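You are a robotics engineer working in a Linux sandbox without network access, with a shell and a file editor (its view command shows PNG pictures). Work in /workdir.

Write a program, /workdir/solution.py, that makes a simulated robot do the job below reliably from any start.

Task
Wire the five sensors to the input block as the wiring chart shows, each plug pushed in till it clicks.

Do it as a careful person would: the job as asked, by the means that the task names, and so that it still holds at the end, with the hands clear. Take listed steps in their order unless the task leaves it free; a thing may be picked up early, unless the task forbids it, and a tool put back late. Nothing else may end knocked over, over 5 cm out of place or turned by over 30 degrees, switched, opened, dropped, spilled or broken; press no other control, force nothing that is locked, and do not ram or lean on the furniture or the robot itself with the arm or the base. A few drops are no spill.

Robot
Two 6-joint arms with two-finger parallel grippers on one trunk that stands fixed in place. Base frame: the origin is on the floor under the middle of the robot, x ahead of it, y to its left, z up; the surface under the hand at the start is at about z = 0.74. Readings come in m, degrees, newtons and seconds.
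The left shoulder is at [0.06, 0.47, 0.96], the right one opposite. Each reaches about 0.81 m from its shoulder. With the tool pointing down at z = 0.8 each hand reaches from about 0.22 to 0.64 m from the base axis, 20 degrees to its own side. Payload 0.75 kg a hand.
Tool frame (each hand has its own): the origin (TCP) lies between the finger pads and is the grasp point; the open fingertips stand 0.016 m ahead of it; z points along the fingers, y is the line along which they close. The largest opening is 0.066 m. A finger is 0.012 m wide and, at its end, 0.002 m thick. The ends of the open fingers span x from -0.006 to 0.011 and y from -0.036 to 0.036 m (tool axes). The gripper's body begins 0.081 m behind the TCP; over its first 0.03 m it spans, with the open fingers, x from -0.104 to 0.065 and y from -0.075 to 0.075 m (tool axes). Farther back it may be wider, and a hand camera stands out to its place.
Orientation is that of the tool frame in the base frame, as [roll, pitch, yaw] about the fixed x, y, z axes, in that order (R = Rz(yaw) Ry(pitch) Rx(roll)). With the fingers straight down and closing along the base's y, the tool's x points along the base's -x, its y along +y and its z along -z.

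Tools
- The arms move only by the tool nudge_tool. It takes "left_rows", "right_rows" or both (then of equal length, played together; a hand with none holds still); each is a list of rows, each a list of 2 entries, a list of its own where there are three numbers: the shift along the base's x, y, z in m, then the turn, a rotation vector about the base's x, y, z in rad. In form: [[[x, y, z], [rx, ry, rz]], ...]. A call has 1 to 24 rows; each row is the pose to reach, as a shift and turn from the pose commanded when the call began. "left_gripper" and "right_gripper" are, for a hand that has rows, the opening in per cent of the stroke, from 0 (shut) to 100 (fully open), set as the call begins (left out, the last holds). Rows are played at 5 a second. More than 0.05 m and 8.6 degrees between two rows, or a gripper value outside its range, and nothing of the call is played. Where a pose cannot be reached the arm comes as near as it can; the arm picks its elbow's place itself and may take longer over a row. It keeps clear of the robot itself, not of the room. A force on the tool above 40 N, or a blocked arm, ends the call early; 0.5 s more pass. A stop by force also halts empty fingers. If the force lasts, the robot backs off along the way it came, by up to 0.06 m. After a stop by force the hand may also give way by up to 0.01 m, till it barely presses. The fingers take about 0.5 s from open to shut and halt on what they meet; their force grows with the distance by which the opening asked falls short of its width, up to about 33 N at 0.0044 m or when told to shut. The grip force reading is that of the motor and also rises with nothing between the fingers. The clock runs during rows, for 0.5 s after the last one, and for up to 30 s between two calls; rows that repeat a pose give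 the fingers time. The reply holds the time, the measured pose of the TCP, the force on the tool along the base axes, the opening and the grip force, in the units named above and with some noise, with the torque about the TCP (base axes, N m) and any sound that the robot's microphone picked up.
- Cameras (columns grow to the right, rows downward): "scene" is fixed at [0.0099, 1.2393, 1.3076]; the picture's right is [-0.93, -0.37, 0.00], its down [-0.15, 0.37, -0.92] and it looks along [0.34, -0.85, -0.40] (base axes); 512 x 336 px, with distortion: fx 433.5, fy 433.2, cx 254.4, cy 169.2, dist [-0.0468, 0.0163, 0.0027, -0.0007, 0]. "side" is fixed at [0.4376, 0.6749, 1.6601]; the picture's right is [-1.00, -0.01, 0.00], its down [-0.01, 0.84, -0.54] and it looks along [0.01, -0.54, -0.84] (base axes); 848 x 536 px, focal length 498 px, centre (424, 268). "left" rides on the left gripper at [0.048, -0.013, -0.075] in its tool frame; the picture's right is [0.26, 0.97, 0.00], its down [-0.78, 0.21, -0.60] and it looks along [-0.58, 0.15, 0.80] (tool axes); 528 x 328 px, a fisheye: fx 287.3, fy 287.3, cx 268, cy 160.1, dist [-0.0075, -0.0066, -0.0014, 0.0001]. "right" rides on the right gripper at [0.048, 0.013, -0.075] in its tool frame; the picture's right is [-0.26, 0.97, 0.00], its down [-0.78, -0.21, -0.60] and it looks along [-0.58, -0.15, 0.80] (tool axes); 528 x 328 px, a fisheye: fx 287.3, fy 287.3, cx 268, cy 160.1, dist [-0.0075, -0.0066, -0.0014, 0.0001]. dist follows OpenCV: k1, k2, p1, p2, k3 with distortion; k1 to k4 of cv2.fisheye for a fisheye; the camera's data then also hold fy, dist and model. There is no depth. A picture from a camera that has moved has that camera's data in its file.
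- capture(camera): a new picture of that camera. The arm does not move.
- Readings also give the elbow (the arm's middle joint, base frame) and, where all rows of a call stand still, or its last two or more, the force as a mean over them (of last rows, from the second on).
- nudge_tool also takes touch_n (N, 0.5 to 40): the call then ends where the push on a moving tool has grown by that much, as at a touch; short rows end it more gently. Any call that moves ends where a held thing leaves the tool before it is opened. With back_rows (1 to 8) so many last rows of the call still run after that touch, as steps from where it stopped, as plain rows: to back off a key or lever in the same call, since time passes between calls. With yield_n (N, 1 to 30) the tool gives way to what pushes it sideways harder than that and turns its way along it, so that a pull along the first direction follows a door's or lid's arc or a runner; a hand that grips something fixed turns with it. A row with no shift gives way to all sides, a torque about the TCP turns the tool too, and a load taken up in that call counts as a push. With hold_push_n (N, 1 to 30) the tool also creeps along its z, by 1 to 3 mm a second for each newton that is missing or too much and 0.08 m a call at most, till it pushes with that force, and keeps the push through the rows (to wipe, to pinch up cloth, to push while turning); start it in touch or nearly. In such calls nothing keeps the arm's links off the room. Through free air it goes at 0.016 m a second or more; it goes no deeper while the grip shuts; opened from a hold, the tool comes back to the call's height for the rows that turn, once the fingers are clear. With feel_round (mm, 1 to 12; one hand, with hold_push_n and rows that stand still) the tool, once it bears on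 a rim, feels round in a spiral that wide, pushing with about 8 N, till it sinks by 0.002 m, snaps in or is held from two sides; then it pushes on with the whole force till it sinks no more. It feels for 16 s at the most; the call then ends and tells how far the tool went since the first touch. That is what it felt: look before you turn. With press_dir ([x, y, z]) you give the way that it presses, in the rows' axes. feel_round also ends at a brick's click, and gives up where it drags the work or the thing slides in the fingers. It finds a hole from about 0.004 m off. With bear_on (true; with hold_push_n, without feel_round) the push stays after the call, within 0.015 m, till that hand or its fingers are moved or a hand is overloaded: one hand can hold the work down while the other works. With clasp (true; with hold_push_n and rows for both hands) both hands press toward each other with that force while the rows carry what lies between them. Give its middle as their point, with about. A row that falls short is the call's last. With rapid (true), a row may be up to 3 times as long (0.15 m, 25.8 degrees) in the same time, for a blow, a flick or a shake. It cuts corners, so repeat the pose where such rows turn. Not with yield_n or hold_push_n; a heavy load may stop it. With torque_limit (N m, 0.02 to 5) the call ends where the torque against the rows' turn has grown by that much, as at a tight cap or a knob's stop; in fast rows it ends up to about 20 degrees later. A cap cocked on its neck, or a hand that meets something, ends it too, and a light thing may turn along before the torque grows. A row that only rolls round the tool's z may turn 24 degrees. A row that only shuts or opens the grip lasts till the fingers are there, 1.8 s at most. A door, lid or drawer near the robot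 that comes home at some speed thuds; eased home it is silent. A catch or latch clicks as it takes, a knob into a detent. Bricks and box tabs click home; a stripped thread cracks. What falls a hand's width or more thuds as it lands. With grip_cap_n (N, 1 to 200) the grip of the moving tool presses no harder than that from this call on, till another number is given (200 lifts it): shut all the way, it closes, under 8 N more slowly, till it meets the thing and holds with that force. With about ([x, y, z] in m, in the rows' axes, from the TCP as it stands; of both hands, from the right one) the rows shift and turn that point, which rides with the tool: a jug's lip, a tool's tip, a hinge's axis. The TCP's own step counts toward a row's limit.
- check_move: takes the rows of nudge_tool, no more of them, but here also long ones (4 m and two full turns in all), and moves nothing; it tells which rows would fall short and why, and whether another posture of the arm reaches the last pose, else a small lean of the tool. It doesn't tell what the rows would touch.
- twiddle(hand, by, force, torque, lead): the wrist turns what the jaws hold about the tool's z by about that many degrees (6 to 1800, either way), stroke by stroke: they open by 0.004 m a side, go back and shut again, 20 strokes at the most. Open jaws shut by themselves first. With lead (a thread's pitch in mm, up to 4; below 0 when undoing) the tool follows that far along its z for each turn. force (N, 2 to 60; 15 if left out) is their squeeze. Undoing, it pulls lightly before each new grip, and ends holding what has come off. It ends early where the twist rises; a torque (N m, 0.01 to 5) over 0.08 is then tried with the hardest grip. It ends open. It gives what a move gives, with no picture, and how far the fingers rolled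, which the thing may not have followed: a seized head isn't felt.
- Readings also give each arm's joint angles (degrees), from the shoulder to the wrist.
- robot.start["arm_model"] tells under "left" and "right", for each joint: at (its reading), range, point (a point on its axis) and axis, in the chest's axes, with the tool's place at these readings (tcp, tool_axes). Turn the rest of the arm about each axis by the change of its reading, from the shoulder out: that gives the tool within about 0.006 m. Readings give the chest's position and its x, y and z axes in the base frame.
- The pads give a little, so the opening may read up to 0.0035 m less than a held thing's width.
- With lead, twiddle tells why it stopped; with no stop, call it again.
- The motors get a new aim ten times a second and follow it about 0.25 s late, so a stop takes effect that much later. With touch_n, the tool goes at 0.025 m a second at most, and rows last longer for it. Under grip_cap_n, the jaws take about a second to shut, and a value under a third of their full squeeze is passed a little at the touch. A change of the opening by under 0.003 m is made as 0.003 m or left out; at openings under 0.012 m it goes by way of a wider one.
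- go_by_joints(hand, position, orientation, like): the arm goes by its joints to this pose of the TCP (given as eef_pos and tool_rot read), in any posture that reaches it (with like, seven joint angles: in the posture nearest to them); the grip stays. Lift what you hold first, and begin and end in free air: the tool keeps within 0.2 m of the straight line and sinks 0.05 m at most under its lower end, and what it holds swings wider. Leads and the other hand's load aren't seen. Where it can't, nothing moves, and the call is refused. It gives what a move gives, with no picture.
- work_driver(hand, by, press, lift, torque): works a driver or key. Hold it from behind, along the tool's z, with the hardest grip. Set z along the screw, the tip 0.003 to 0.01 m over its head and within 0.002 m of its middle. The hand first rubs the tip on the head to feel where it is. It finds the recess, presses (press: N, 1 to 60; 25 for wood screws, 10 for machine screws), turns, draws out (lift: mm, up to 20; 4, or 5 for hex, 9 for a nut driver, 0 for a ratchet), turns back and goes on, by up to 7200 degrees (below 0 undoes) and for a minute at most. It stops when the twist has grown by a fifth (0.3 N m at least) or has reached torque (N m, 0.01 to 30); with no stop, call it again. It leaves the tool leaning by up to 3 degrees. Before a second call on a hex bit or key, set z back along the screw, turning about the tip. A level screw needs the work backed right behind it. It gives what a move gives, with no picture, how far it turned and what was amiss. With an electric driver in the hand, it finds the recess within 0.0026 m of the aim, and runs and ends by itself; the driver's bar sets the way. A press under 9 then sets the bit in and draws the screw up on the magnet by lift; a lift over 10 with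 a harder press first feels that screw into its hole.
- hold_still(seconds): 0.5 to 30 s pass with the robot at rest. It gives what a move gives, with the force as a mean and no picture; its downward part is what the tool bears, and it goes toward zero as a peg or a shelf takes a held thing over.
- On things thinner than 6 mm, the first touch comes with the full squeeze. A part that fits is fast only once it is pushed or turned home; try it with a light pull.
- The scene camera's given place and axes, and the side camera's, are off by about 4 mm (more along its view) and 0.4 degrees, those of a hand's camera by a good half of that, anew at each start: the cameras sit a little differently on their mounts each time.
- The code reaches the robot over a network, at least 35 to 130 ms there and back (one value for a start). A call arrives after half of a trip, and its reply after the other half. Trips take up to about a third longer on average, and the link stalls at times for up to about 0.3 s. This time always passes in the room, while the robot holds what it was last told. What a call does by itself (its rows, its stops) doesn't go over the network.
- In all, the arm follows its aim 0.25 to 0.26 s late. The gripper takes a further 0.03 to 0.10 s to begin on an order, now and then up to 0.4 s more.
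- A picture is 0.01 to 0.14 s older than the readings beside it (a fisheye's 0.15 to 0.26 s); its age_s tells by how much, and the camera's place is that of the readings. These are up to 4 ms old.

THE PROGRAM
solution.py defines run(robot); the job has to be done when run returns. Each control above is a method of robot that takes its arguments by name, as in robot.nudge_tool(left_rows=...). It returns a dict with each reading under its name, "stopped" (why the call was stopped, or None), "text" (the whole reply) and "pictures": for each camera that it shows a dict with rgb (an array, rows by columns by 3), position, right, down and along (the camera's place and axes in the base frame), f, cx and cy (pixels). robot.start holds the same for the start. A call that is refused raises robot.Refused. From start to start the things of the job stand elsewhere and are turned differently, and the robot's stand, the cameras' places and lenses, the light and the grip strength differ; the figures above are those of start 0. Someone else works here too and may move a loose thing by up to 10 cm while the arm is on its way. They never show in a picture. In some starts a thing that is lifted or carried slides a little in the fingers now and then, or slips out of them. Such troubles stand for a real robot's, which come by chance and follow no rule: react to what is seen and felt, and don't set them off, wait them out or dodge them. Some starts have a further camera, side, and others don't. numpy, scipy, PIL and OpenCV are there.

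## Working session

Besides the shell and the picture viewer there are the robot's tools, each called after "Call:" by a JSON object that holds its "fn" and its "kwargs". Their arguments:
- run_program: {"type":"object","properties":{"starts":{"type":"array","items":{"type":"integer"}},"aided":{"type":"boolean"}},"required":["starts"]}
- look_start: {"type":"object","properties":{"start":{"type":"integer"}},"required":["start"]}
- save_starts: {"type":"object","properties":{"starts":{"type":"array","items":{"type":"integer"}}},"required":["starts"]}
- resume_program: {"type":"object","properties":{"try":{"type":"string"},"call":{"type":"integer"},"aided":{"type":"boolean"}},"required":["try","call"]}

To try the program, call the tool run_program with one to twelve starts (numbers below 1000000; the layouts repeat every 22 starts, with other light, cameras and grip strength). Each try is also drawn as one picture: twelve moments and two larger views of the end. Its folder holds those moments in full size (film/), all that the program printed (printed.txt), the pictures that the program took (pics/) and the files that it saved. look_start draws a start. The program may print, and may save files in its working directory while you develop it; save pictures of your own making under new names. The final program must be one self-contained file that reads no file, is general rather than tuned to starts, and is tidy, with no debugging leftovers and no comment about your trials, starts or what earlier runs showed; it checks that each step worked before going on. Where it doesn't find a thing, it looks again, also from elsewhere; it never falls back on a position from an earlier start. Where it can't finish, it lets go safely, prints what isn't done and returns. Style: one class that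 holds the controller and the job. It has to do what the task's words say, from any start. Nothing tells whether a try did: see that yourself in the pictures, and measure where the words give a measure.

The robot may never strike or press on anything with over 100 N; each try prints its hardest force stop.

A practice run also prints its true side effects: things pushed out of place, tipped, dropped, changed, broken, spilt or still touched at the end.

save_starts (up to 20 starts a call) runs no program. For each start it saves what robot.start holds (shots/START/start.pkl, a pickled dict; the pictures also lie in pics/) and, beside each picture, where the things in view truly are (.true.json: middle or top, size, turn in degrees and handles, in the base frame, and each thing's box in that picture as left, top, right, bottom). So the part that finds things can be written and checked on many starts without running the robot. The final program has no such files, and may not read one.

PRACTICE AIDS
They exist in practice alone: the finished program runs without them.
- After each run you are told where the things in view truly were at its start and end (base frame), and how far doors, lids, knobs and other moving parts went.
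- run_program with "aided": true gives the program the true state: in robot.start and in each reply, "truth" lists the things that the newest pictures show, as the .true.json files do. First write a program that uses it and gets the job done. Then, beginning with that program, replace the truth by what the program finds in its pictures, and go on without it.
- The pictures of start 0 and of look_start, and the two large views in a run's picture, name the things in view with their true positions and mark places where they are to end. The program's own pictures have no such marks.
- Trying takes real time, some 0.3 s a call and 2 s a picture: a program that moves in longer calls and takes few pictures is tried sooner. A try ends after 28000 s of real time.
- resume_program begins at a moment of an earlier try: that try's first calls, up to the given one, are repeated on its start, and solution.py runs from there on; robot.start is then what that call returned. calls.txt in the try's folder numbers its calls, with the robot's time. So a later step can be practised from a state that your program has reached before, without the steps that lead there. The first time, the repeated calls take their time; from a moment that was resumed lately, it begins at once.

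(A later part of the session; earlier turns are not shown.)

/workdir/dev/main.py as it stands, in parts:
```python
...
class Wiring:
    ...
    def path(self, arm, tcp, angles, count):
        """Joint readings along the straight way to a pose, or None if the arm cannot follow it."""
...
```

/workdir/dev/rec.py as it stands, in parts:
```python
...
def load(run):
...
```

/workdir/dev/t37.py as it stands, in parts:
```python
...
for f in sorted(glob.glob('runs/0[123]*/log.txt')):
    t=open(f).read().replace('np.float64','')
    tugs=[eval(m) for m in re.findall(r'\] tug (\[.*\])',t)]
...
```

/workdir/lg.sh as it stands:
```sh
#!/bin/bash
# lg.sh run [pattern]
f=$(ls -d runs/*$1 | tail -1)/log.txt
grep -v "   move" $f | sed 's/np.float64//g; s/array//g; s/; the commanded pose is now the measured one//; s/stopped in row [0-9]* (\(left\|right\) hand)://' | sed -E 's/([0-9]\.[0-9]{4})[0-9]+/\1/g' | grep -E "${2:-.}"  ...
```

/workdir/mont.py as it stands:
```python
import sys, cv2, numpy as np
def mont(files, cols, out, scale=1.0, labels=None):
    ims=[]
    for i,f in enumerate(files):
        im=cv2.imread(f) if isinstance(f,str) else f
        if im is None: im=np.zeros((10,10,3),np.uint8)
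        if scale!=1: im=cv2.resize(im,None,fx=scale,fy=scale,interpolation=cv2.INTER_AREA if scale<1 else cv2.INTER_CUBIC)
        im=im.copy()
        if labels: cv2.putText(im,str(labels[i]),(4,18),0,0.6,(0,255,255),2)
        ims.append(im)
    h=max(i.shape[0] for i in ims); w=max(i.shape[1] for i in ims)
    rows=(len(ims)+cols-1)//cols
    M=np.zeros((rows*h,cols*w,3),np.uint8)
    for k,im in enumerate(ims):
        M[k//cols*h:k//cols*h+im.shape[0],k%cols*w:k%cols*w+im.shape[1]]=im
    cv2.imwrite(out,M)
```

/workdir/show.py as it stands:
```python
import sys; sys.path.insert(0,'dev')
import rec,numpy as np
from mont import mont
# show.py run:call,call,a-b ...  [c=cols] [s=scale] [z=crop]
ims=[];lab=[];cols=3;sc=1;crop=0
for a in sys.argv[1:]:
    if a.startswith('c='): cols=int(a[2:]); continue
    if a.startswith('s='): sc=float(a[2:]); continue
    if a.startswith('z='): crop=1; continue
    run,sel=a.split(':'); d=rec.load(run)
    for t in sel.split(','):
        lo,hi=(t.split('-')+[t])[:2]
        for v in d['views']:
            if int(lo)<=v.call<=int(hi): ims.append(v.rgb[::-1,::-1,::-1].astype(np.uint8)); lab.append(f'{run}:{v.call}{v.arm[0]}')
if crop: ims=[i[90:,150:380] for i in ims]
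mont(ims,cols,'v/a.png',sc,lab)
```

```bash
cd /workdir; ./lg.sh 031_start314 "try|place" 170; ls runs/031_start314 runs/031_start314/film; cat runs/031_start309/printed.txt; tail -c 600 runs/031_start309/calls.txt; python3 show.py 031_start314:190,215,243-257 c=3 s=1
```

```text
[52]   place [-0.2 -0.2 13.2] ends [-1. -2.]
[68]   place [-0.9 -0.4 12.7] ends [-0.  -0.5]
[87] try left [0. 0.] [ 0.5  0.4 28.4] click 0.0154 14
[100] try right [0. 0.] [-1.   1.  28.8] click 0.0131 20
[119]   place [-0.4 -1.9 10.7] ends [-0.5 -1.1]
[135]   place [-0.8  0.3 10.5] ends [-0.3 -0.9]
[157] try left [0.2 0.2] [ 0.5  0.4 27.9] click 0.0155 20
[171] try right [-0.2  0.2] [-1.5 -0.  28.2] click 0.0126 23
[190]   place [-0.1  0.1 10.5] ends [-0.7 -1.3]
[205]   place [-0.2 -1.  10.5] ends [-0.3 -0.6]
[226] try left [0.2 0.2] [ 0.6 -0.2 28.1] click 0.0157 20
[241] try right [-0.8  0.2] [-0.5  0.6 28. ] stuck 0.009 29
runs/031_start314:
calls.txt
film
film.png
log.txt
pics
printed.txt
rec.pkl
solution.py

runs/031_start314/film:
00_0s.png
01_26s.png
02_48s.png
03_70s.png
04_93s.png
05_110s.png
06_139s.png
07_170s.png
08_218s.png
09_273s.png
10_319s.png
11_382s.png
[191] MISSED right 0.0105
 741.4 s nudge_tool
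497 743.0 s nudge_tool
498 744.6 s nudge_tool
499 746.2 s nudge_tool
500 747.8 s nudge_tool
501 749.4 s nudge_tool
502 751.0 s nudge_tool
503 752.6 s nudge_tool
504 754.0 s nudge_tool
505 755.4 s nudge_tool
506 757.0 s nudge_tool
507 759.2 s nudge_tool
508 759.3 s capture
509 760.9 s nudge_tool
510 761.0 s capture
511 762.6 s nudge_tool
512 762.7 s capture
513 765.4 s nudge_tool
514 767.8 s nudge_tool
515 767.9 s capture
516 769.5 s nudge_tool
517 769.6 s capture
518 771.2 s nudge_tool
519 771.3 s capture
520 773.3 s nudge_tool
521 774.5 s nudge_tool
522 775.8 s nudge_tool
```

View /workdir/v/a.png

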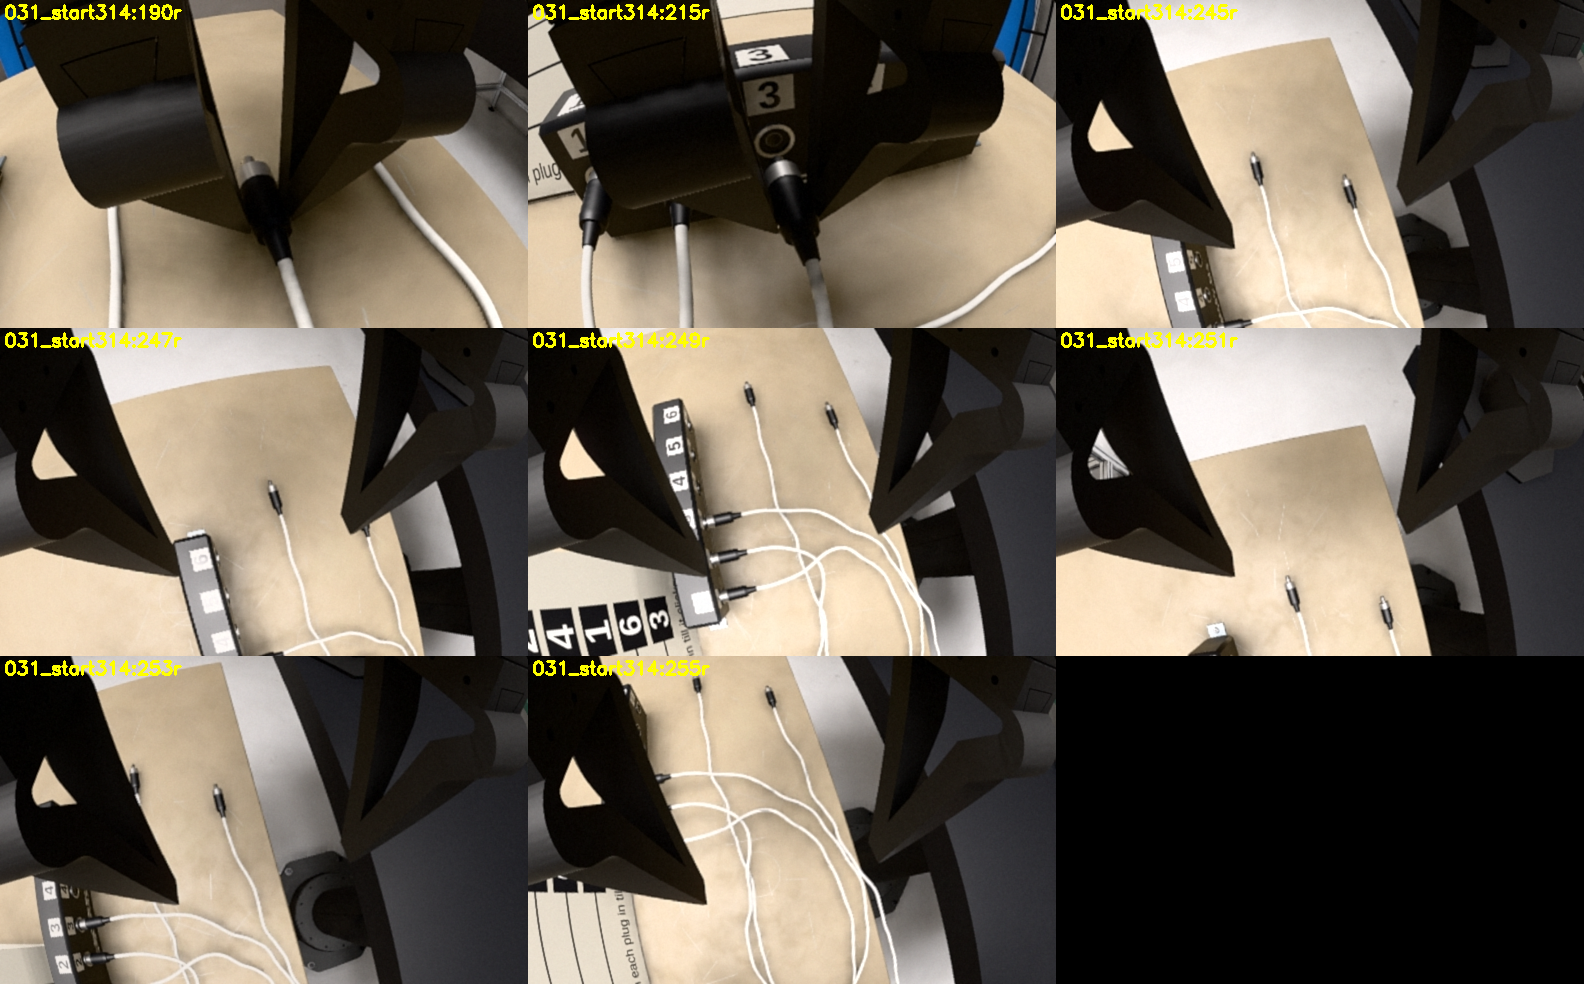

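```bash
cd /workdir; sed 's/np.float64//g' runs/031_start309/log.txt | awk '{n=substr($1,2)+0; if (n>=285&&n<=400) print}' | grep -v "close" | grep "survey\|tug\|pick\|force\|lowest\|right', \[0.3" | cut -c1-200 | head -90; python3 - <<'EOF'
import sys; sys.path.insert(0,'dev')
import rec
d=rec.load('031_start309')
print([(i+1,r['heard']) for i,(n,k,r) in enumerate(d['log']) if r.get('heard')])
d=rec.load('031_start314')
print([(i+1,r['heard']) for i,(n,k,r) in enumerate(d['log']) if r.get('heard')])
print([(i+1,r['right_finger_gap'],r['right_grip_force'],r['right_ft_force']) for i,(n,k,r) in enumerate(d['log']) if 230<i<243 and n!='capture'])
EOF
```

```text
[285] pick right (array([ 0.362 , -0.0501,  0.747 ]), -53, (0.84)) ((0.12), (0.0), (array([-53.,  10.,   0.]), (0.02175), (0.0)))
[286]    move 1 True [('right', [0.352, -0.039, 0.827], [-53.0, 10.0, 0.0], [0.7, -0.7, 1.0])]  
[287]    move 1 True [('right', [0.356, -0.044, 0.79], [-53.0, 10.0, 0.0], [-0.2, 0.3, 1.6])]  
[288]    move 1 True [('right', [0.358, -0.047, 0.772], [-53.0, 10.0, 0.0], [0.0, -1.7, 0.3])]  
[289]    move 1 True [('right', [0.359, -0.048, 0.762], [-53.0, 10.0, 0.0], [1.8, 0.0, 0.9])]  
[290]    move 1 True [('right', [0.36, -0.049, 0.757], [-53.0, 10.0, 0.0], [1.9, 0.1, 1.6])]  
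[291]   lowest 0.001 gap 0.0119 [-0. -2.  8.]
[293]    move 1 True [('right', [0.359, -0.047, 0.776], [-53.0, 10.0, 0.0], [-2.4, -1.5, -7.6])]  
[294]    move 1 True [('right', [0.357, -0.078, 0.768], [-53.0, 10.0, -1.0], [-2.0, 1.3, 2.0])]  
[298] survey left [(0.237, 0.468, 93, (0.92)), (0.288, 0.523, 98, (0.91))]
[298] tug []
[299]    move 1 True [('right', [0.325, -0.107, 0.771], [-53.0, 10.0, -0.0], [22.3, 3.9, 14.7])]  
[303] survey left [(0.236, 0.468, 93, (0.92)), (0.288, 0.517, 85, (0.92))]
[303] tug [((0.0053), (0.628))]
[304]    move 1 False [('right', [0.321, -0.134, 0.786], [-53.0, 10.0, 3.0], [32.2, 23.5, 14.4])] stopped in row 4 (right hand): the force on the tool passed its limit at 40 N (the readings are from a
[308] survey left [(0.287, 0.51, 82, (0.92)), (0.236, 0.468, 93, (0.92))]
[308] tug [((0.0074), (0.627))]
[309]    move 1 False [('right', [0.323, -0.14, 0.8], [-52.0, 9.0, 7.0], [31.7, 28.6, 5.6])] stopped in row 2 (right hand): the force on the tool changed by as much as was asked; the commanded pose no
[313] survey left [(0.237, 0.468, 93, (0.92)), (0.287, 0.507, 82, (0.92))]
[313] tug []
[314]    move 1 False [('right', [0.325, -0.141, 0.806], [-51.0, 8.0, 9.0], [31.6, 27.9, 4.3])] stopped in row 3 (right hand): the force on the tool changed by as much as was asked; the commanded pose
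[318] survey left [(0.287, 0.505, 81, (0.92)), (0.237, 0.468, 93, (0.92))]
[318] tug []
[319]    move 1 True [('right', [0.356, -0.113, 0.76], [-50.0, 8.0, 11.0], [1.8, 1.2, 2.8])]  
[321]    move 1 True [('right', [0.353, -0.109, 0.8], [-49.0, 9.0, 13.0], [-1.5, -4.8, -5.4])]  
[324]    move 1 True [('right', [0.351, -0.114, 0.82], [-50.0, 8.0, 11.0], [-6.8, -0.8, -5.4])]  
[325]    move 1 True [('right', [0.331, -0.174, 1.017], [-90.0, -22.0, 0.0], [-0.1, 0.0, -0.7])]  
[330] survey left [(0.287, 0.506, 81, (0.92)), (0.236, 0.468, 93, (0.92))]
[330] survey right [(0.254, -0.199, -88, (0.92)), (0.364, -0.1, -66, (0.77))]
[331]    move 1 True [('right', [0.382, -0.097, 0.878], [-66.0, -22.0, 0.0], [-1.6, -1.1, -0.9])]  
[332] pick right (array([ 0.3647, -0.0995,  0.747 ]), -66, (0.88)) ((0.0), (0.0), (array([-66.,  10.,   0.]), (0.024), (0.0)))
[333]    move 1 True [('right', [0.359, -0.086, 0.827], [-66.0, 10.0, 0.0], [0.1, -1.5, 1.0])]  
[334]    move 1 True [('right', [0.362, -0.092, 0.79], [-66.0, 10.0, 0.0], [-0.3, -0.0, -0.5])]  
[335]    move 1 True [('right', [0.363, -0.095, 0.772], [-66.0, 10.0, 0.0], [-1.1, 0.2, 0.0])]  
[336]    move 1 True [('right', [0.364, -0.097, 0.762], [-66.0, 10.0, 0.0], [0.3, 0.7, 0.7])]  
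[337]    move 1 True [('right', [0.364, -0.098, 0.757], [-66.0, 10.0, 0.0], [0.8, 3.0, 3.4])]  
[338]   lowest 0.0028 gap 0.0119 [-4. -4. 12.]
[340]    move 1 True [('right', [0.361, -0.093, 0.778], [-66.0, 10.0, 0.0], [0.7, -3.3, -8.5])]  
[341]    move 1 True [('right', [0.362, -0.126, 0.77], [-66.0, 11.0, -1.0], [-1.2, 4.7, 3.8])]  
[345] survey left [(0.291, 0.503, 80, (0.93)), (0.236, 0.468, 93, (0.92))]
[345] tug [((0.0026), (0.633))]
[346]    move 1 True [('right', [0.331, -0.152, 0.774], [-65.0, 10.0, 0.0], [14.8, 16.0, 15.8])]  
[350] survey left [(0.292, 0.502, 80, (0.93)), (0.236, 0.468, 93, (0.92))]
[350] tug []
[351]    move 1 False [('right', [0.321, -0.168, 0.788], [-64.0, 8.0, 4.0], [23.7, 31.1, 12.9])] stopped in row 3 (right hand): the force on the tool passed its limit at 40 N (the readings are from af
[355] survey left [(0.292, 0.503, 79, (0.92)), (0.237, 0.468, 93, (0.92))]
[355] tug []
[356]    move 1 False [('right', [0.32, -0.166, 0.801], [-62.0, 7.0, 7.0], [24.2, 30.5, 8.5])] stopped in row 3 (right hand): the force on the tool changed by as much as was asked; the commanded pose 
[360] survey left [(0.292, 0.503, 79, (0.93)), (0.236, 0.468, 93, (0.92))]
[360] tug []
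[361]    move 1 False [('right', [0.32, -0.165, 0.81], [-61.0, 6.0, 10.0], [24.1, 30.2, 6.6])] stopped in row 3 (right hand): the force on the tool changed by as much as was asked; the commanded pose 
[365] survey left [(0.292, 0.503, 79, (0.93)), (0.236, 0.468, 93, (0.92))]
[365] tug []
[366]    move 1 True [('right', [0.344, -0.135, 0.762], [-60.0, 5.0, 13.0], [2.1, 3.4, 1.4])]  
[368]    move 1 True [('right', [0.34, -0.131, 0.799], [-59.0, 5.0, 14.0], [-3.0, -7.0, -3.2])]  
[371]    move 1 True [('right', [0.337, -0.138, 0.82], [-59.0, 4.0, 16.0], [0.7, 0.8, -0.5])]  
[372]    move 1 True [('right', [0.331, -0.174, 1.017], [-90.0, -22.0, 0.0], [-3.4, -0.2, -5.5])]  
[377] survey left [(0.237, 0.468, 93, (0.92)), (0.3, 0.508, 76, (0.92))]
[377] survey right [(0.254, -0.199, -88, (0.92)), (0.359, -0.127, -74, (0.78))]
[378]    move 1 True [('right', [0.377, -0.127, 0.878], [-74.0, -22.0, 0.0], [-1.8, -1.8, 2.1])]  
[379] pick right (array([ 0.3593, -0.1256,  0.747 ]), -75, (0.85)) ((0.4), (0.0), (array([-75.,  10.,   0.]), 0.024, (0.038)))
[380]    move 1 True [('right', [0.366, -0.148, 0.827], [-75.0, 10.0, 0.0], [0.9, -1.7, 1.4])]  
[381]    move 1 True [('right', [0.367, -0.155, 0.79], [-75.0, 10.0, 0.0], [-2.3, -0.6, 0.1])]  
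[382]    move 1 True [('right', [0.368, -0.158, 0.772], [-75.0, 10.0, 0.0], [0.4, 0.7, -0.1])]  
[383]    move 1 True [('right', [0.369, -0.159, 0.762], [-75.0, 10.0, 0.0], [0.1, -0.1, 0.4])]  
[384]    move 1 True [('right', [0.369, -0.16, 0.759], [-75.0, 10.0, 0.0], [-0.1, -0.5, -2.2])]  
[386]    move 1 True [('right', [0.364, -0.142, 0.759], [-75.0, 10.0, 0.0], [-1.3, -1.4, -0.3])]  
[387]    move 1 True [('right', [0.36, -0.127, 0.759], [-75.0, 10.0, 0.0], [-0.8, -1.2, -1.4])]  
[388]    move 1 True [('right', [0.359, -0.124, 0.757], [-75.0, 10.0, 0.0], [0.6, 0.7, 1.3])]  
[389]   lowest 0.0007 gap 0.0126 [-4. -5.  2.]
[391]    move 1 True [('right', [0.359, -0.119, 0.776], [-75.0, 10.0, 0.0], [-0.8, -2.1, -5.3])]  
[392]    move 1 True [('right', [0.358, -0.152, 0.771], [-75.0, 11.0, -0.0], [-0.9, 4.4, 2.0])]  
[396] survey left [(0.29, 0.501, 81, (0.92)), (0.236, 0.468, 93, (0.91))]
[396] tug [((0.0074), (0.654))]
[397]    move 1 True [('right', [0.327, -0.177, 0.773], [-75.0, 10.0, 0.0], [2.3, -1.6, 3.3])]  
[(88, 'snap'), (101, 'snap'), (155, 'snap'), (167, 'snap'), (256, 'snap'), (269, 'snap'), (428, 'snap'), (439, 'snap'), (488, 'snap'), (502, 'snap')]
[(85, 'snap'), (98, 'snap'), (155, 'snap'), (169, 'snap'), (224, 'snap')]
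[(232, 0.0126, 27.9, [-10.4, -7.2, 3.1]), (233, 0.0126, 28.3, [-12.3, -7.9, 1.8]), (234, 0.0126, 27.6, [-17.9, -8.1, 1.6]), (235, 0.0126, 27.9, [-23.3, -7.5, 0.0]), (236, 0.0126, 28.1, [-25.1, -7.1, 2.1]), (237, 0.0126, 28.0, [-27.1, -5.8, 2.5]), (238, 0.0126, 28.1, [-27.7, -5.3, 0.9]), (239, 0.0126, 28.1, [-31.8, -7.9, -1.4]), (240, 0.0126, 28.1, [-36.7, -8.2, 1.6]), (241, 0.0126, 28.3, [2.9, 2.7, 3.5]), (242, 0.0, 21.6, [-3.9, -3.3, -0.9]), (243, 0.0, 21.9, [-0.1, 0.3, -4.4])]
```

```bash
cd /workdir; python3 show.py 031_start309:284,292,326,332,339,373,379,515,517 c=3 s=1.2; ls runs/031_start309/film; grep -n "^\(299\|304\|314\|351\) " runs/031_start309/calls.txt
```

```text
00_0s.png
01_33s.png
02_62s.png
03_97s.png
04_136s.png
05_194s.png
06_242s.png
07_339s.png
08_467s.png
09_608s.png
10_676s.png
11_776s.png
299:299 452.2 s nudge_tool
304:304 458.7 s nudge_tool
314:314 471.0 s nudge_tool
351:351 525.5 s nudge_tool
```

View /workdir/v/a.png

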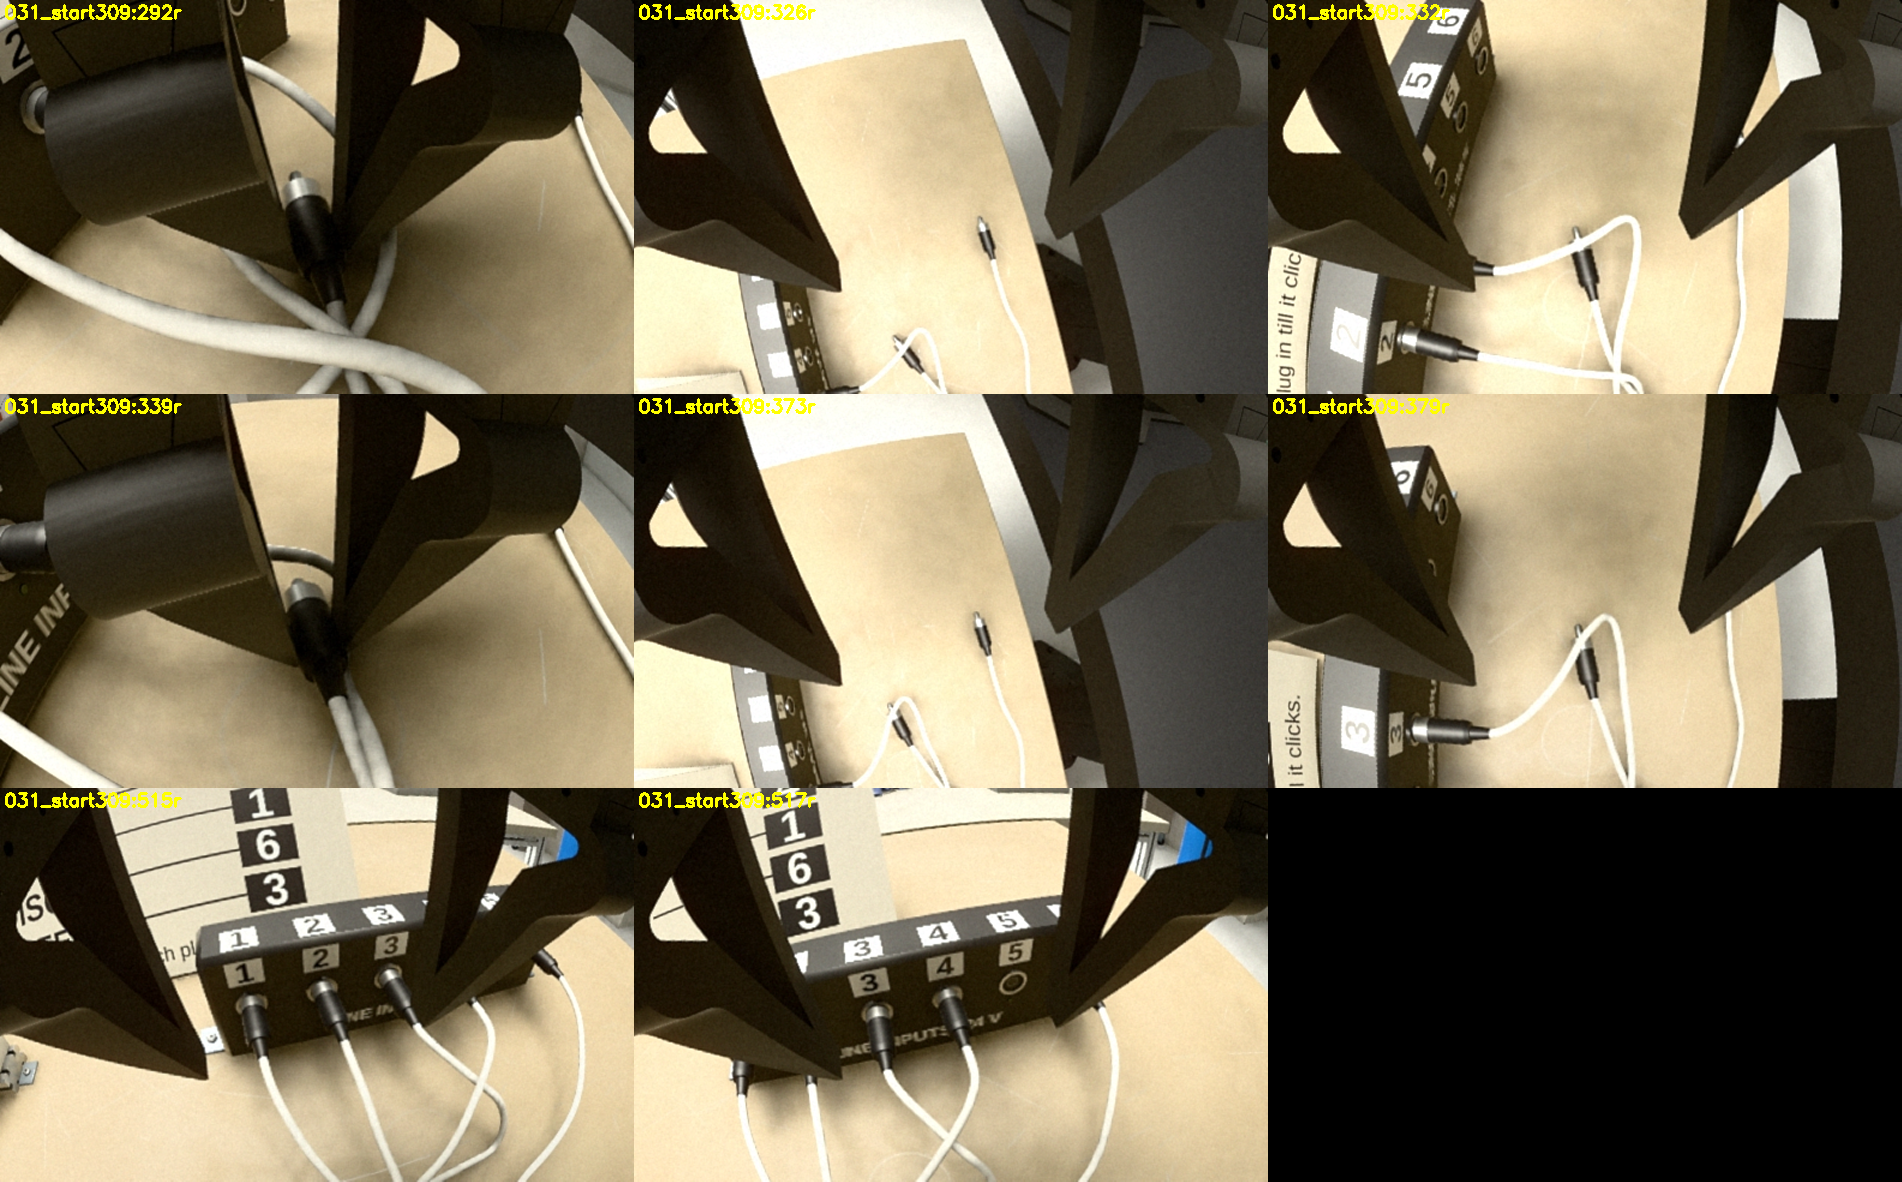

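```bash
cd /workdir; ./lg.sh 031_start313 "=====|tug|pick|try|MISSED|recheck|firm|place|LAY|stray" 150 | cut -c1-150; echo;  ./lg.sh 031_start307 "=====|pick|place|LAY|stray|force on" 150 | head -32
```

```text
[35] ===== AIR 1
[45] pick right (([ 0.4421, -0.2526,  0.747 ]), -99, (0.93)) (0.0, (1.47), (([-99.,  10.,  18.]), 0.019, (0.0)))
[52]   place [-1.5 -0.  13.7] ends [-1.3 -1.9]
[65] tug [((0.0119), (0.665))]
[70] tug [((0.0292), (0.663))]
[72] pick left (([0.3707, 0.3535, 0.747 ]), 94, (0.94)) (0.0, (0.0), (([94., 10.,  0.]), (0.024), (0.0)))
[79]   place [ 0.4  1.4 10.9] ends [-0. -0.]
[88] firm left [-2.   0.8] 0.0118
[89] firm right [0. 0.] 0.0118
[102] try left [0. 0.] [ 0.4 -1.2 28.5] stuck 0.0095 29
[104] LAY DOWN left [0.29  0.35  0.765]
[115] stray left [0.29  0.351 0.747] [0.293 0.36  0.747]
[117] pick left (([0.2943, 0.3599, 0.747 ]), 68, (0.93)) (0.0, (0.0), (([68., 10.,  0.]), (0.024), (0.0)))
[124]   place [ 0.1 -0.6 10.8] ends [-0.8  2.5]
[134] firm left [-0.3 -0.3] 0.0118
[135] firm right [0. 0.] 0.0118
[143] try left [0. 0.] [ 0.5 -0.6 27.8] rim 0.025 14
[146] firm left [-0.3 -0.5] 0.0118
[154] try left [-0.8  0.8] [-1.4  1.3 28.1] rim 0.0244 14
[157] firm left [-0.5 -0.5] 0.0118
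[165] try left [1. 1.] [ 0.9  0.4 28.5] rim 0.0247 14
[168] firm left [-0.5 -0.5] 0.0118
[176] try left [-1.5 -1. ] [-0.3 -1.8 25.9] rim 0.0241 14
[179] firm left [-0.5 -0.5] 0.0118
[179] LAY DOWN left [0.335 0.41  0.765]
[190] stray left [0.333 0.41  0.747] [0.336 0.421 0.747]
[192] pick left (([0.3363, 0.4196, 0.747 ]), 77, (0.94)) (0.0, (0.0), (([77., 10.,  0.]), (0.024), (0.0)))
[199]   place [ 0.5 -2.5 10.8] ends [0.7 0.7]
[209] firm left [-0.3  0. ] 0.0125
[210] firm right [-0.  0.] 0.0118
[220] try left [-1.  0.] [-0.3  0.1 27.7] click 0.015 17
[231] try right [0. 0.] [-0.6 -0.3 28.9] click 0.0143 14
[233] ===== BEAM 2
[251] pick right (([ 0.3837, -0.2899,  0.747 ]), -60, (0.95)) (0.0, (0.0), (([-60.,  10.,   0.]), (0.024), (0.0)))
[258]   place [-0.2 -3.2 10.8] ends [ 0.2 -0.5]
[272] tug []
[285] tug []
[298] tug []
[311] tug []
[324] tug []
[355] pick left (([0.4606, 0.1918, 0.747 ]), -98, (0.73)) (inf, inf, False)
[383] pick left (([0.4607, 0.1914, 0.747 ]), -97, (0.71)) ((2.97), (7.43), (([-97., -10.,  24.]), 0.019, (0.0)))
[389] MISSED left 0.0068
[412] pick left (([0.4613, 0.1974, 0.747 ]), -97, (0.67)) (inf, inf, False)
[431] pick left (([0.2964, 0.2322, 0.747 ]), 72, (0.93)) ((0.06), (0.0), (([72., 10.,  0.]), (0.021), (0.0)))
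[438]   place [ 0.5 -1.8 11.3] ends [0.2 0.3]
[444] tug [((0.0212), (0.661))]
[446] pick right (([ 0.3571, -0.3989,  0.747 ]), -84, (0.94)) ((0.0), (0.0), (([-84.,  10.,   0.]), (0.022), (0.0)))
[453]   place [ 0.4 -1.5 10. ] ends [-0.8 -1.4]
[462] firm left [-0.  -0.3] 0.0118
[463] firm right [0. 0.] 0.0118
[473] try left [-0.5  0.2] [ 0.   0.  27.1] click 0.0149 17
[486] try right [-0.2  0. ] [-0.6  0.2 28.6] click 0.0145 20
[488] ===== SPEED 3
[506] pick left (([0.3307, 0.3181, 0.747 ]), 77, (0.93)) (0.0, (0.0), (([77., 10.,  0.]), (0.024), (0.0)))
[513]   place [-0.6 -1.5 11.2] ends [0.5 0.2]
[519] tug [((0.0273), (0.664))]
[521] pick right (([ 0.2887, -0.3175,  0.747 ]), -86, (0.94)) (0.0, (0.0), (([-86.,  10.,   0.]), (0.024), (0.0)))
[528]   place [ 0.   0.7 10.2] ends [-0.8 -1.4]
[537] firm left [ 0.  -0.2] 0.0118
[538] firm right [-0.5  0.3] 0.0118
[548] try left [-0.5  0.2] [ 0.7  0.1 28.6] click 0.0165 17
[560] try right [-0.2  0. ] [-0.2  0.7 27.7] click 0.0151 17
[562] ===== GUARD 4
[580] pick right (([ 0.3176, -0.262 ,  0.747 ]), -64, (0.85)) ((0.3), (0.0), (([-64.,  10.,   0.]), (0.0212), (0.0)))
[587]   place [-5.9  3.6 11.1] ends [ 0.  -0.3]
[601] tug [((0.018), (0.661))]
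[603] pick left (([0.2631, 0.3668, 0.747 ]), 87, (0.92)) (0.0, (0.14), (([87., 10.,  6.]), (0.024), (0.0)))
[610]   place [-1.1  0.  12.2] ends [-0.3 -0.6]
[619] firm left [-0. -0.] 0.0122
[620] firm right [-0.2 -0.2] 0.0125
[630] try left [0.  0.2] [ 0.8 -1.1 28.8] click 0.0153 17
[641] try right [-0.2  0. ] [-0.7  0.4 29. ] click 0.0145 14
[643] ===== DISC 6
[661] pick right (([ 0.3441, -0.4078,  0.747 ]), -87, (0.94)) (0.0, (0.0), (([-87.,  10.,   0.]), (0.024), (0.0)))
[668]   place [-0.1  1.7 10.2] ends [-0.3 -0.9]
[682] tug []
[695] tug []
[708] tug []
[730] pick right (([ 0.3322, -0.493 ,  0.747 ]), -89, (0.93)) ((2.0), (0.0), (([-89.,  10.,   0.]), (0.024), (0.0)))
[737]   place [-0.3  2.  10.2] ends [-0.5 -1.5]
[751] tug []
[777] pick right (([ 0.3293, -0.5191,  0.747 ]), -88, (0.94)) ((0.0), (0.0), (([-88.,  10.,   0.]), (0.024), (0.0)))
[784]   place [-0.8  2.5 10.3] ends [-0.1 -1.1]
[792] tug []
[812] pick left (([0.4284, 0.1009, 0.747 ]), 65, (0.93)) ((0.0), (0.0), (([65., 10.,  0.]), (0.024), (0.0)))
[819]   place [ 1.   0.5 11.6] ends [0.8 0.6]
[830] tug [((0.0121), (0.662))]
[832] pick right (([ 0.3326, -0.5339,  0.747 ]), -90, (0.94)) ((0.0), (0.0), (([-90.,  10.,   0.]), (0.024), (0.0)))
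[839]   place [ 0.2 -2.6 10.3] ends [-0.3 -1.1]
[846] firm left [0. 0.] 0.0118
[847] firm right [-1. -0.] 0.0118
[856] try left [0. 0.] [-0.7 -0.1 29. ] click 0.0156 14
[869] try right [-0.2  0.2] [-1.1 -1.5 28.3] click 0.0149 20
[877] recheck left [[2.02, 2.49, 0.0, 2.6, 1.27], [0.0, 2.57, 2.57, 0.0, 1.38], [1.4, 0.0, 0.0, 2.17, 1.94]]
[884] recheck right [[2.39, 4.31, 0.0, 0.0, 0.83, 1.41], [1.5, 0.0, 2.88, 4.14, 0.0, 0.0], [1.4, 2.31, 3.04, 0.0, 1.04, 2.01]]

[35] ===== AIR 1
[45] pick left (([0.5839, 0.4272, 0.747 ]), 90, (0.93)) (0.0, (1.47), (([ 90.,  10., -18.]), 0.019, (0.0)))
[52]   place [-1.5  1.4 14.1] ends [ 0.5 -0. ]
[61] pick right (([ 0.5425, -0.2   ,  0.747 ]), -93, (0.94)) (0.0, (3.0), (([-93.,   0.,   0.]), (0.024), (0.0)))
[69]   place [-1.2  1.6  9.5] ends [-0.3 -0.5]
[74] LAY DOWN right [ 0.47  -0.218  0.765]
[85] stray right [ 0.47  -0.218  0.747] [ 0.469 -0.22   0.747]
[87] pick right (([ 0.4686, -0.22  ,  0.747 ]), -92, (0.94)) (0.0, (0.0), (([-92.,  30.,   0.]), (0.024), (0.0)))
[94]   place [-0.5  1.1 14.2] ends [0.2 0.8]
[126] push right 0 12  the force on the tool passed   [-14.1   0.1  -0.9] [-0.4 -0.3 -0.1] [-4. -4.  3.] [12.  0.  0.] [-6. -5. -0.]
[129] ===== BEAM 2
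[140] pick right (([ 0.5959, -0.0869,  0.747 ]), -80, (0.91)) (0.0, (7.26), (([-80.,   0.,  24.]), 0.019, (0.0)))
[147]   place [ 0.3 -1.6 12.8] ends [ 0.1 -0.4]
[156] pick left (([0.4902, 0.5379, 0.747 ]), 99, (0.94)) (0.0, (0.0), (([99., 10.,  0.]), (0.024), (0.0)))
[163]   place [-0.3  0.7 10.8] ends [ 0.  -0.1]
[167] LAY DOWN right [ 0.455 -0.158  0.765]
[178] stray right [ 0.454 -0.158  0.747] [ 0.449 -0.162  0.747]
[180] pick right (([ 0.4491, -0.1612,  0.747 ]), -86, (0.94)) ((0.06), (0.0), (([-86.,  24.,   0.]), (0.021), (0.0)))
[187]   place [-0.5 -1.1 13. ] ends [0.4 0.2]
[225] ===== SPEED 3
[235] pick right (([ 0.5182, -0.1241,  0.747 ]), -82, (0.94)) (0.0, (0.71), (([-82.,  17.,  12.]), (0.024), (0.0)))
[243]   place [-0.9  0.1 14.3] ends [0.5 0.1]
[251] pick left (([0.5172, 0.4951, 0.747 ]), 75, (0.89)) (0.12, (0.0), (([75., 10.,  0.]), (0.0215), (0.0)))
[258]   place [ 2.8 -0.8 10.4] ends [ 0.1 -0. ]
[291] ===== GUARD 4
[301] pick left (([0.4831, 0.4853, 0.747 ]), 91, (0.94)) (0.0, (0.0), (([91., 10.,  0.]), (0.024), (0.0)))
[308]   place [ 0.2  0.3 10.6] ends [1.3 1.3]
[316] pick right (([ 0.4883, -0.146 ,  0.747 ]), -89, (0.94)) (0.0, (0.0), (([-89.,  17.,   0.]), (0.024), (0.0)))
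[324]   place [ 0.   0.2 11.6] ends [0.2 0.3]
[354] push right 3 12  the force on the tool passed   [-14.2   0.4  -0.5] [-0.2 -0.1 -0.2] [-12. -10.  -1.] [12.  0.  0.] [-0.  2.  3.]
[357] ===== DISC 6
[367] pick left (([0.4038, 0.449 , 0.747 ]), 92, (0.94)) (0.0, (0.0), (([92., 10.,  0.]), (0.024), (0.0)))
```

```bash
cd /workdir; ./lg.sh 031_start306 "." 150 | awk '{n=substr($1,2)+0; if ((n>=195&&n<=240)||(n>=410&&n<=438)) print}' | grep "push right\|try\|firm\|place"; ./lg.sh 031_start313 "." 150 | awk '{n=substr($1,2)+0; if ((n>=80&&n<=103)) print}' | grep "push\|try\|firm\|place"
```

```text
[195] firm right [-0. -1.] 0.0117
[205] try left [0. 0.] [ 0.7 -0.5 27.7] click 0.015 17
[208] push right 1 0.033   [-34.9  -0.3  -0. ] [-0.1 -0.2  0. ] [-11. -11.   1.]
[209] push right 1 0.0305   [-32.5  -0.2  -1.3] [-0.  -0.1  0. ] [-12. -11.   0.]
[210] push right 1 0.028   [-28.4  -0.8  -0.6] [ 0.2  0.  -0.1] [-13. -11.   1.]
[211] push right 1 0   [-24.3   0.4  -0. ] [ 0.2 -0.2 -0.3] [-16. -13.   3.] [0. 0. 0.] [ 3.  2. -2.]
[212] push right 1 5   [-24.1   1.1  -0.1] [-0.1 -0.5 -0.2] [-23. -16.   5.] [5. 0. 0.] [10.  5. -4.]
[213] push right 1 10   [-24.1   1.5  -0.1] [-0.1 -0.4 -0.3] [-22.  -9.   3.] [10.  0.  0.] [ 9. -2. -2.]
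[214] push right 1 14   [-24.1   2.1  -0.6] [-0.  -0.3 -0.3] [-22.  -5.   5.] [14.  0.  0.] [ 9. -6. -3.]
[215] try right [0.2 0. ] [ 0.3 -0.6 28.4] rim 0.0254 14
[218] firm right [-0.5 -0.8] 0.0117
[219] push right 1 0.033   [-33.9  -0.2   2.4] [0.1 0.2 0.2] [-4. -4.  3.]
[220] push right 1 0.0305   [-31.8  -1.4  -1.1] [ 0.1 -0.1  0. ] [-10.  -9.   1.]
[221] push right 1 0.028   [-29.3  -1.6  -0.9] [0.1 0.1 0.1] [-11. -11.   2.]
[222] push right 1 0   [-24.6  -0.7  -3.4] [-0.1 -0.5 -0.4] [-14. -12.   2.] [0. 0. 0.] [ 3.  1. -0.]
[223] push right 1 5   [-24.7  -0.   -3.4] [-0.1 -0.5 -0.3] [-9. -4.  3.] [5. 0. 0.] [-1. -7. -1.]
[224] push right 1 10   [-24.5   0.4  -3.4] [-0.  -0.5 -0.4] [-21. -10.   1.] [10.  0.  0.] [11. -1.  0.]
[225] push right 1 14   [-24.1   0.9  -3.5] [-0.2 -0.4 -0.3] [-23.  -7.   2.] [14.  0.  0.] [12. -4. -0.]
[226] try right [0.2 1. ] [ 1.1 -0.9 29.3] rim 0.0245 14
[229] firm right [-0.8 -0.5] 0.0117
[230] push right 1 0.033   [-33.7   0.9   1.5] [-0.2 -0.2  0.3] [-10. -11.   1.]
[231] push right 1 0.0305   [-31.3  -0.    1.5] [ 0.2 -0.1  0.2] [-10. -10.   1.]
[232] push right 1 0.028   [-28.8   0.3   1.8] [0.2 0.1 0.1] [-11. -11.   1.]
[233] push right 1 0   [-22.9  -0.5   0. ] [-0.1 -0.3 -0.4] [-15. -13.   2.] [0. 0. 0.] [ 3.  2. -2.]
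[234] push right 1 5   [-21.9  -0.5  -0.2] [-0.2 -0.3 -0.3] [-9. -4.  2.] [5. 0. 0.] [-2. -7. -1.]
[235] push right 1 10   [-20.7  -0.4  -0. ] [ 0.1 -0.2 -0.4] [-13.  -5.   1.] [10.  0.  0.] [ 2. -6.  0.]
[236] push right 1 14   [-17.6   0.4  -0.2] [-0.2  0.2 -0.2] [-10.   4.  -1.] [14.  0.  0.] [ -1. -14.   2.]
[237] push right 1 17  snap [-15.1   0.6  -0. ] [-0.2  0.3 -0.2] [-20.  -3.   2.] [17.  0.  0.] [ 9. -8. -1.]
[238] push right 1 12   [-14.8   0.5   0.1] [-0.3  0.1 -0.3] [-32. -18.   0.] [12.  0.  0.] [21.  7.  0.]
[239] try right [0.  1.2] [-0.8  1.8 28.8] click 0.015 17
[410] firm right [0.  0.3] 0.0124
[422] try left [ 0.2 -0.2] [-0.4 -0.2 28.1] click 0.0137 23
[425] push right 5 0.033   [-35.   -1.2  -1.7] [ 0.  -0.2 -0.1] [0. 1. 1.]
[426] push right 5 0.0305   [-30.9  -0.7   2.3] [0.2 0.2 0. ] [-9. -5.  1.]
[427] push right 5 0.028   [-28.7  -1.    1.1] [0.2 0.2 0. ] [-10.  -5.   0.]
[428] push right 5 0   [-23.6  -1.4   1.5] [-0.2 -0.2 -0.1] [-12.  -6.   2.] [0. 0. 0.] [ 2.  1. -2.]
[429] push right 5 5   [-22.4  -1.1   1.4] [-0.2 -0.1 -0.2] [-11.  -4.   1.] [5. 0. 0.] [ 1. -1. -1.]
[430] push right 5 10   [-21.3  -1.    1.3] [ 0.1 -0.2 -0.3] [-20.  -6.  -0.] [10.  0.  0.] [10.  1.  0.]
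[431] push right 5 14   [-19.6  -0.6   1.6] [ 0.  0. -0.] [-17.  -2.   0.] [14.  0.  0.] [ 7. -3.  0.]
[432] push right 5 17   [-18.3  -0.2   2.3] [-0.1  0.2 -0.1] [-31.  -8.   0.] [17.  0.  0.] [21.  3.  0.]
[433] push right 5 20   [-16.4  -0.    2.4] [-0.1  0.3 -0.2] [-33.  -8.   1.] [20.  0.  0.] [23.  3. -1.]
[434] push right 5 23   [-13.5  -0.    2.8] [ 0.2  0.5 -0.2] [-32.  -5.  -0.] [23.  0.  0.] [22.  0.  1.]
[435] push right 5 26   [-8.2  0.1  3.7] [ 0.2  0.9 -0.1] [-24.   1.  -0.] [26.  0.  0.] [14. -6.  1.]
[436] try right [0. 1.] [ 0.5  1.1 28.8] stuck 0.0083 26
[88] firm left [-2.   0.8] 0.0118
[89] firm right [0. 0.] 0.0118
[90] push left 2 0.033   [-32.7  -0.2  -0.7] [ 0.1 -0.1  0. ] [-7.  4.  0.]
[91] push left 2 0.0305   [-30.4   0.7  -0.8] [ 0.1 -0.   0. ] [-4.  2.  2.]
[92] push left 2 0.028   [-28.5  -0.4  -1.2] [-0.   0.1 -0.1] [-5.  3.  2.]
[93] push left 2 0   [-24.1  -1.4  -0.3] [-0. -0. -0.] [-8.  4.  2.] [0. 0. 0.] [ 1.  0. -1.]
[94] push left 2 5   [-24.   -1.5  -0.3] [-0.4 -0.3  0.1] [-13.   5.   0.] [ 5. -0.  0.] [ 6. -1.  0.]
[95] push left 2 10   [-23.9  -1.8  -0.5] [-0.4 -0.3  0.1] [-19.   5.   1.] [10. -0.  0.] [12. -1. -0.]
[96] push left 2 14   [-23.8  -2.1  -0.7] [-0.3 -0.3  0.1] [-17.   1.   0.] [14. -0.  0.] [10.  3. -0.]
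[97] push left 2 17   [-23.7  -2.3  -0.9] [-0.2 -0.2  0.1] [-24.   3.  -2.] [17. -0.  0.] [17.  0.  2.]
[98] push left 2 20   [-23.6  -2.4  -1. ] [-0.3 -0.2  0.1] [-24.   3.  -0.] [20. -0.  0.] [17.  1.  1.]
[99] push left 2 23   [-23.2  -2.7  -1.3] [-0.5 -0.1 -0. ] [-24.   1.  -4.] [23. -0.  0.] [17.  3.  4.]
[100] push left 2 26   [-22.   -2.9  -1.9] [-0.7  0.  -0. ] [-32.   4.  -4.] [26. -0.  0.] [25.  0.  5.]
[101] push left 2 29   [-8.9  0.5  1.6] [-0.4  1.5 -0.4] [-24.  -1.  -1.] [29. -0.  0.] [17.  5.  1.]
[102] try left [0. 0.] [ 0.4 -1.2 28.5] stuck 0.0095 29
```

```bash
cd /workdir; ./lg.sh 031_start313 "survey left|tug|close left" 200 | awk '{n=substr($1,2)+0; if ((n>=40&&n<=46)||(n>=233&&n<=446)||(n>=643)) print}'; python3 - <<'EOF'
import sys; sys.path.insert(0,'dev')
import rec
d=rec.load('031_start313')
print([(v.call) for v in d['views'] if v.arm=='left' and (233<v.call<275 or 345<v.call<392 or 643<v.call<660)])
EOF
```

```text
[43] survey left [(0.368, 0.396, 96, (0.94)), (0.264, 0.394, 94, (0.93)), (0.335, 0.317, 90, (0.92)), (0.451, 0.355, 86, (0.88)), (0.329, 0.236, 90, (0.78))]
[249] survey left [(0.332, 0.32, 74, (0.93)), (0.264, 0.396, 95, (0.92)), (0.296, 0.233, 72, (0.91))]
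[272] survey left [(0.332, 0.32, 74, (0.92)), (0.264, 0.396, 94, (0.92)), (0.296, 0.235, 73, (0.91))]
[272] tug []
[285] survey left [(0.331, 0.321, 75, (0.93)), (0.264, 0.396, 95, (0.92)), (0.296, 0.235, 73, (0.91))]
[285] tug []
[298] survey left [(0.331, 0.321, 76, (0.93)), (0.264, 0.395, 94, (0.92)), (0.296, 0.233, 73, (0.91))]
[298] tug []
[311] survey left [(0.264, 0.396, 95, (0.93)), (0.331, 0.321, 76, (0.92)), (0.296, 0.234, 73, (0.91))]
[311] tug []
[324] survey left [(0.264, 0.396, 94, (0.93)), (0.331, 0.321, 75, (0.92)), (0.296, 0.233, 72, (0.92)), (0.458, 0.193, -103, (0.74))]
[324] tug []
[352] survey left [(0.264, 0.396, 94, (0.92)), (0.331, 0.32, 77, (0.92)), (0.296, 0.233, 72, (0.92)), (0.46, 0.193, -98, (0.73))]
[355]   close left 0.73 [(([0.4606, 0.1918]), -98, (0.73))]
[380] survey left [(0.331, 0.32, 77, (0.93)), (0.296, 0.233, 72, (0.92)), (0.264, 0.396, 95, (0.92)), (0.459, 0.193, -98, (0.71))]
[383]   close left 0.71 [(([0.4607, 0.1914]), -97, (0.71))]
[409] survey left [(0.331, 0.32, 77, (0.93)), (0.264, 0.396, 94, (0.92)), (0.296, 0.234, 73, (0.91)), (0.46, 0.2, -98, (0.65))]
[412]   close left 0.65 [(([0.4613, 0.1974]), -97, (0.67))]
[429] survey left [(0.33, 0.319, 77, (0.93)), (0.296, 0.233, 72, (0.92)), (0.264, 0.396, 94, (0.92))]
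[431]   close left 0.92 [(([0.2964, 0.2322]), 72, (0.93))]
[444] tug [((0.0212), (0.661))]
[659] survey left []
[682] survey left [(0.459, 0.197, -100, (0.72))]
[682] tug []
[695] survey left []
[695] tug []
[708] survey left []
[708] tug []
[728] survey left []
[751] survey left []
[751] tug []
[775] survey left []
[792] survey left [(0.428, 0.102, 64, (0.91))]
[792] tug []
[810] survey left [(0.428, 0.102, 64, (0.91))]
[812]   close left 0.91 [(([0.4284, 0.1009]), 65, (0.93))]
[830] tug [((0.0121), (0.662))]
[235, 239, 243, 245, 247, 249, 262, 264, 266, 268, 270, 272, 346, 350, 355, 358, 362, 366, 370, 374, 378, 383, 645, 649, 653, 655, 657, 659]
```

```bash
cd /workdir; python3 show.py 031_start313:43,235,239,243,245,247,249,355,383,653,659,812 c=3 s=1.2
```

```text
(no output)
```

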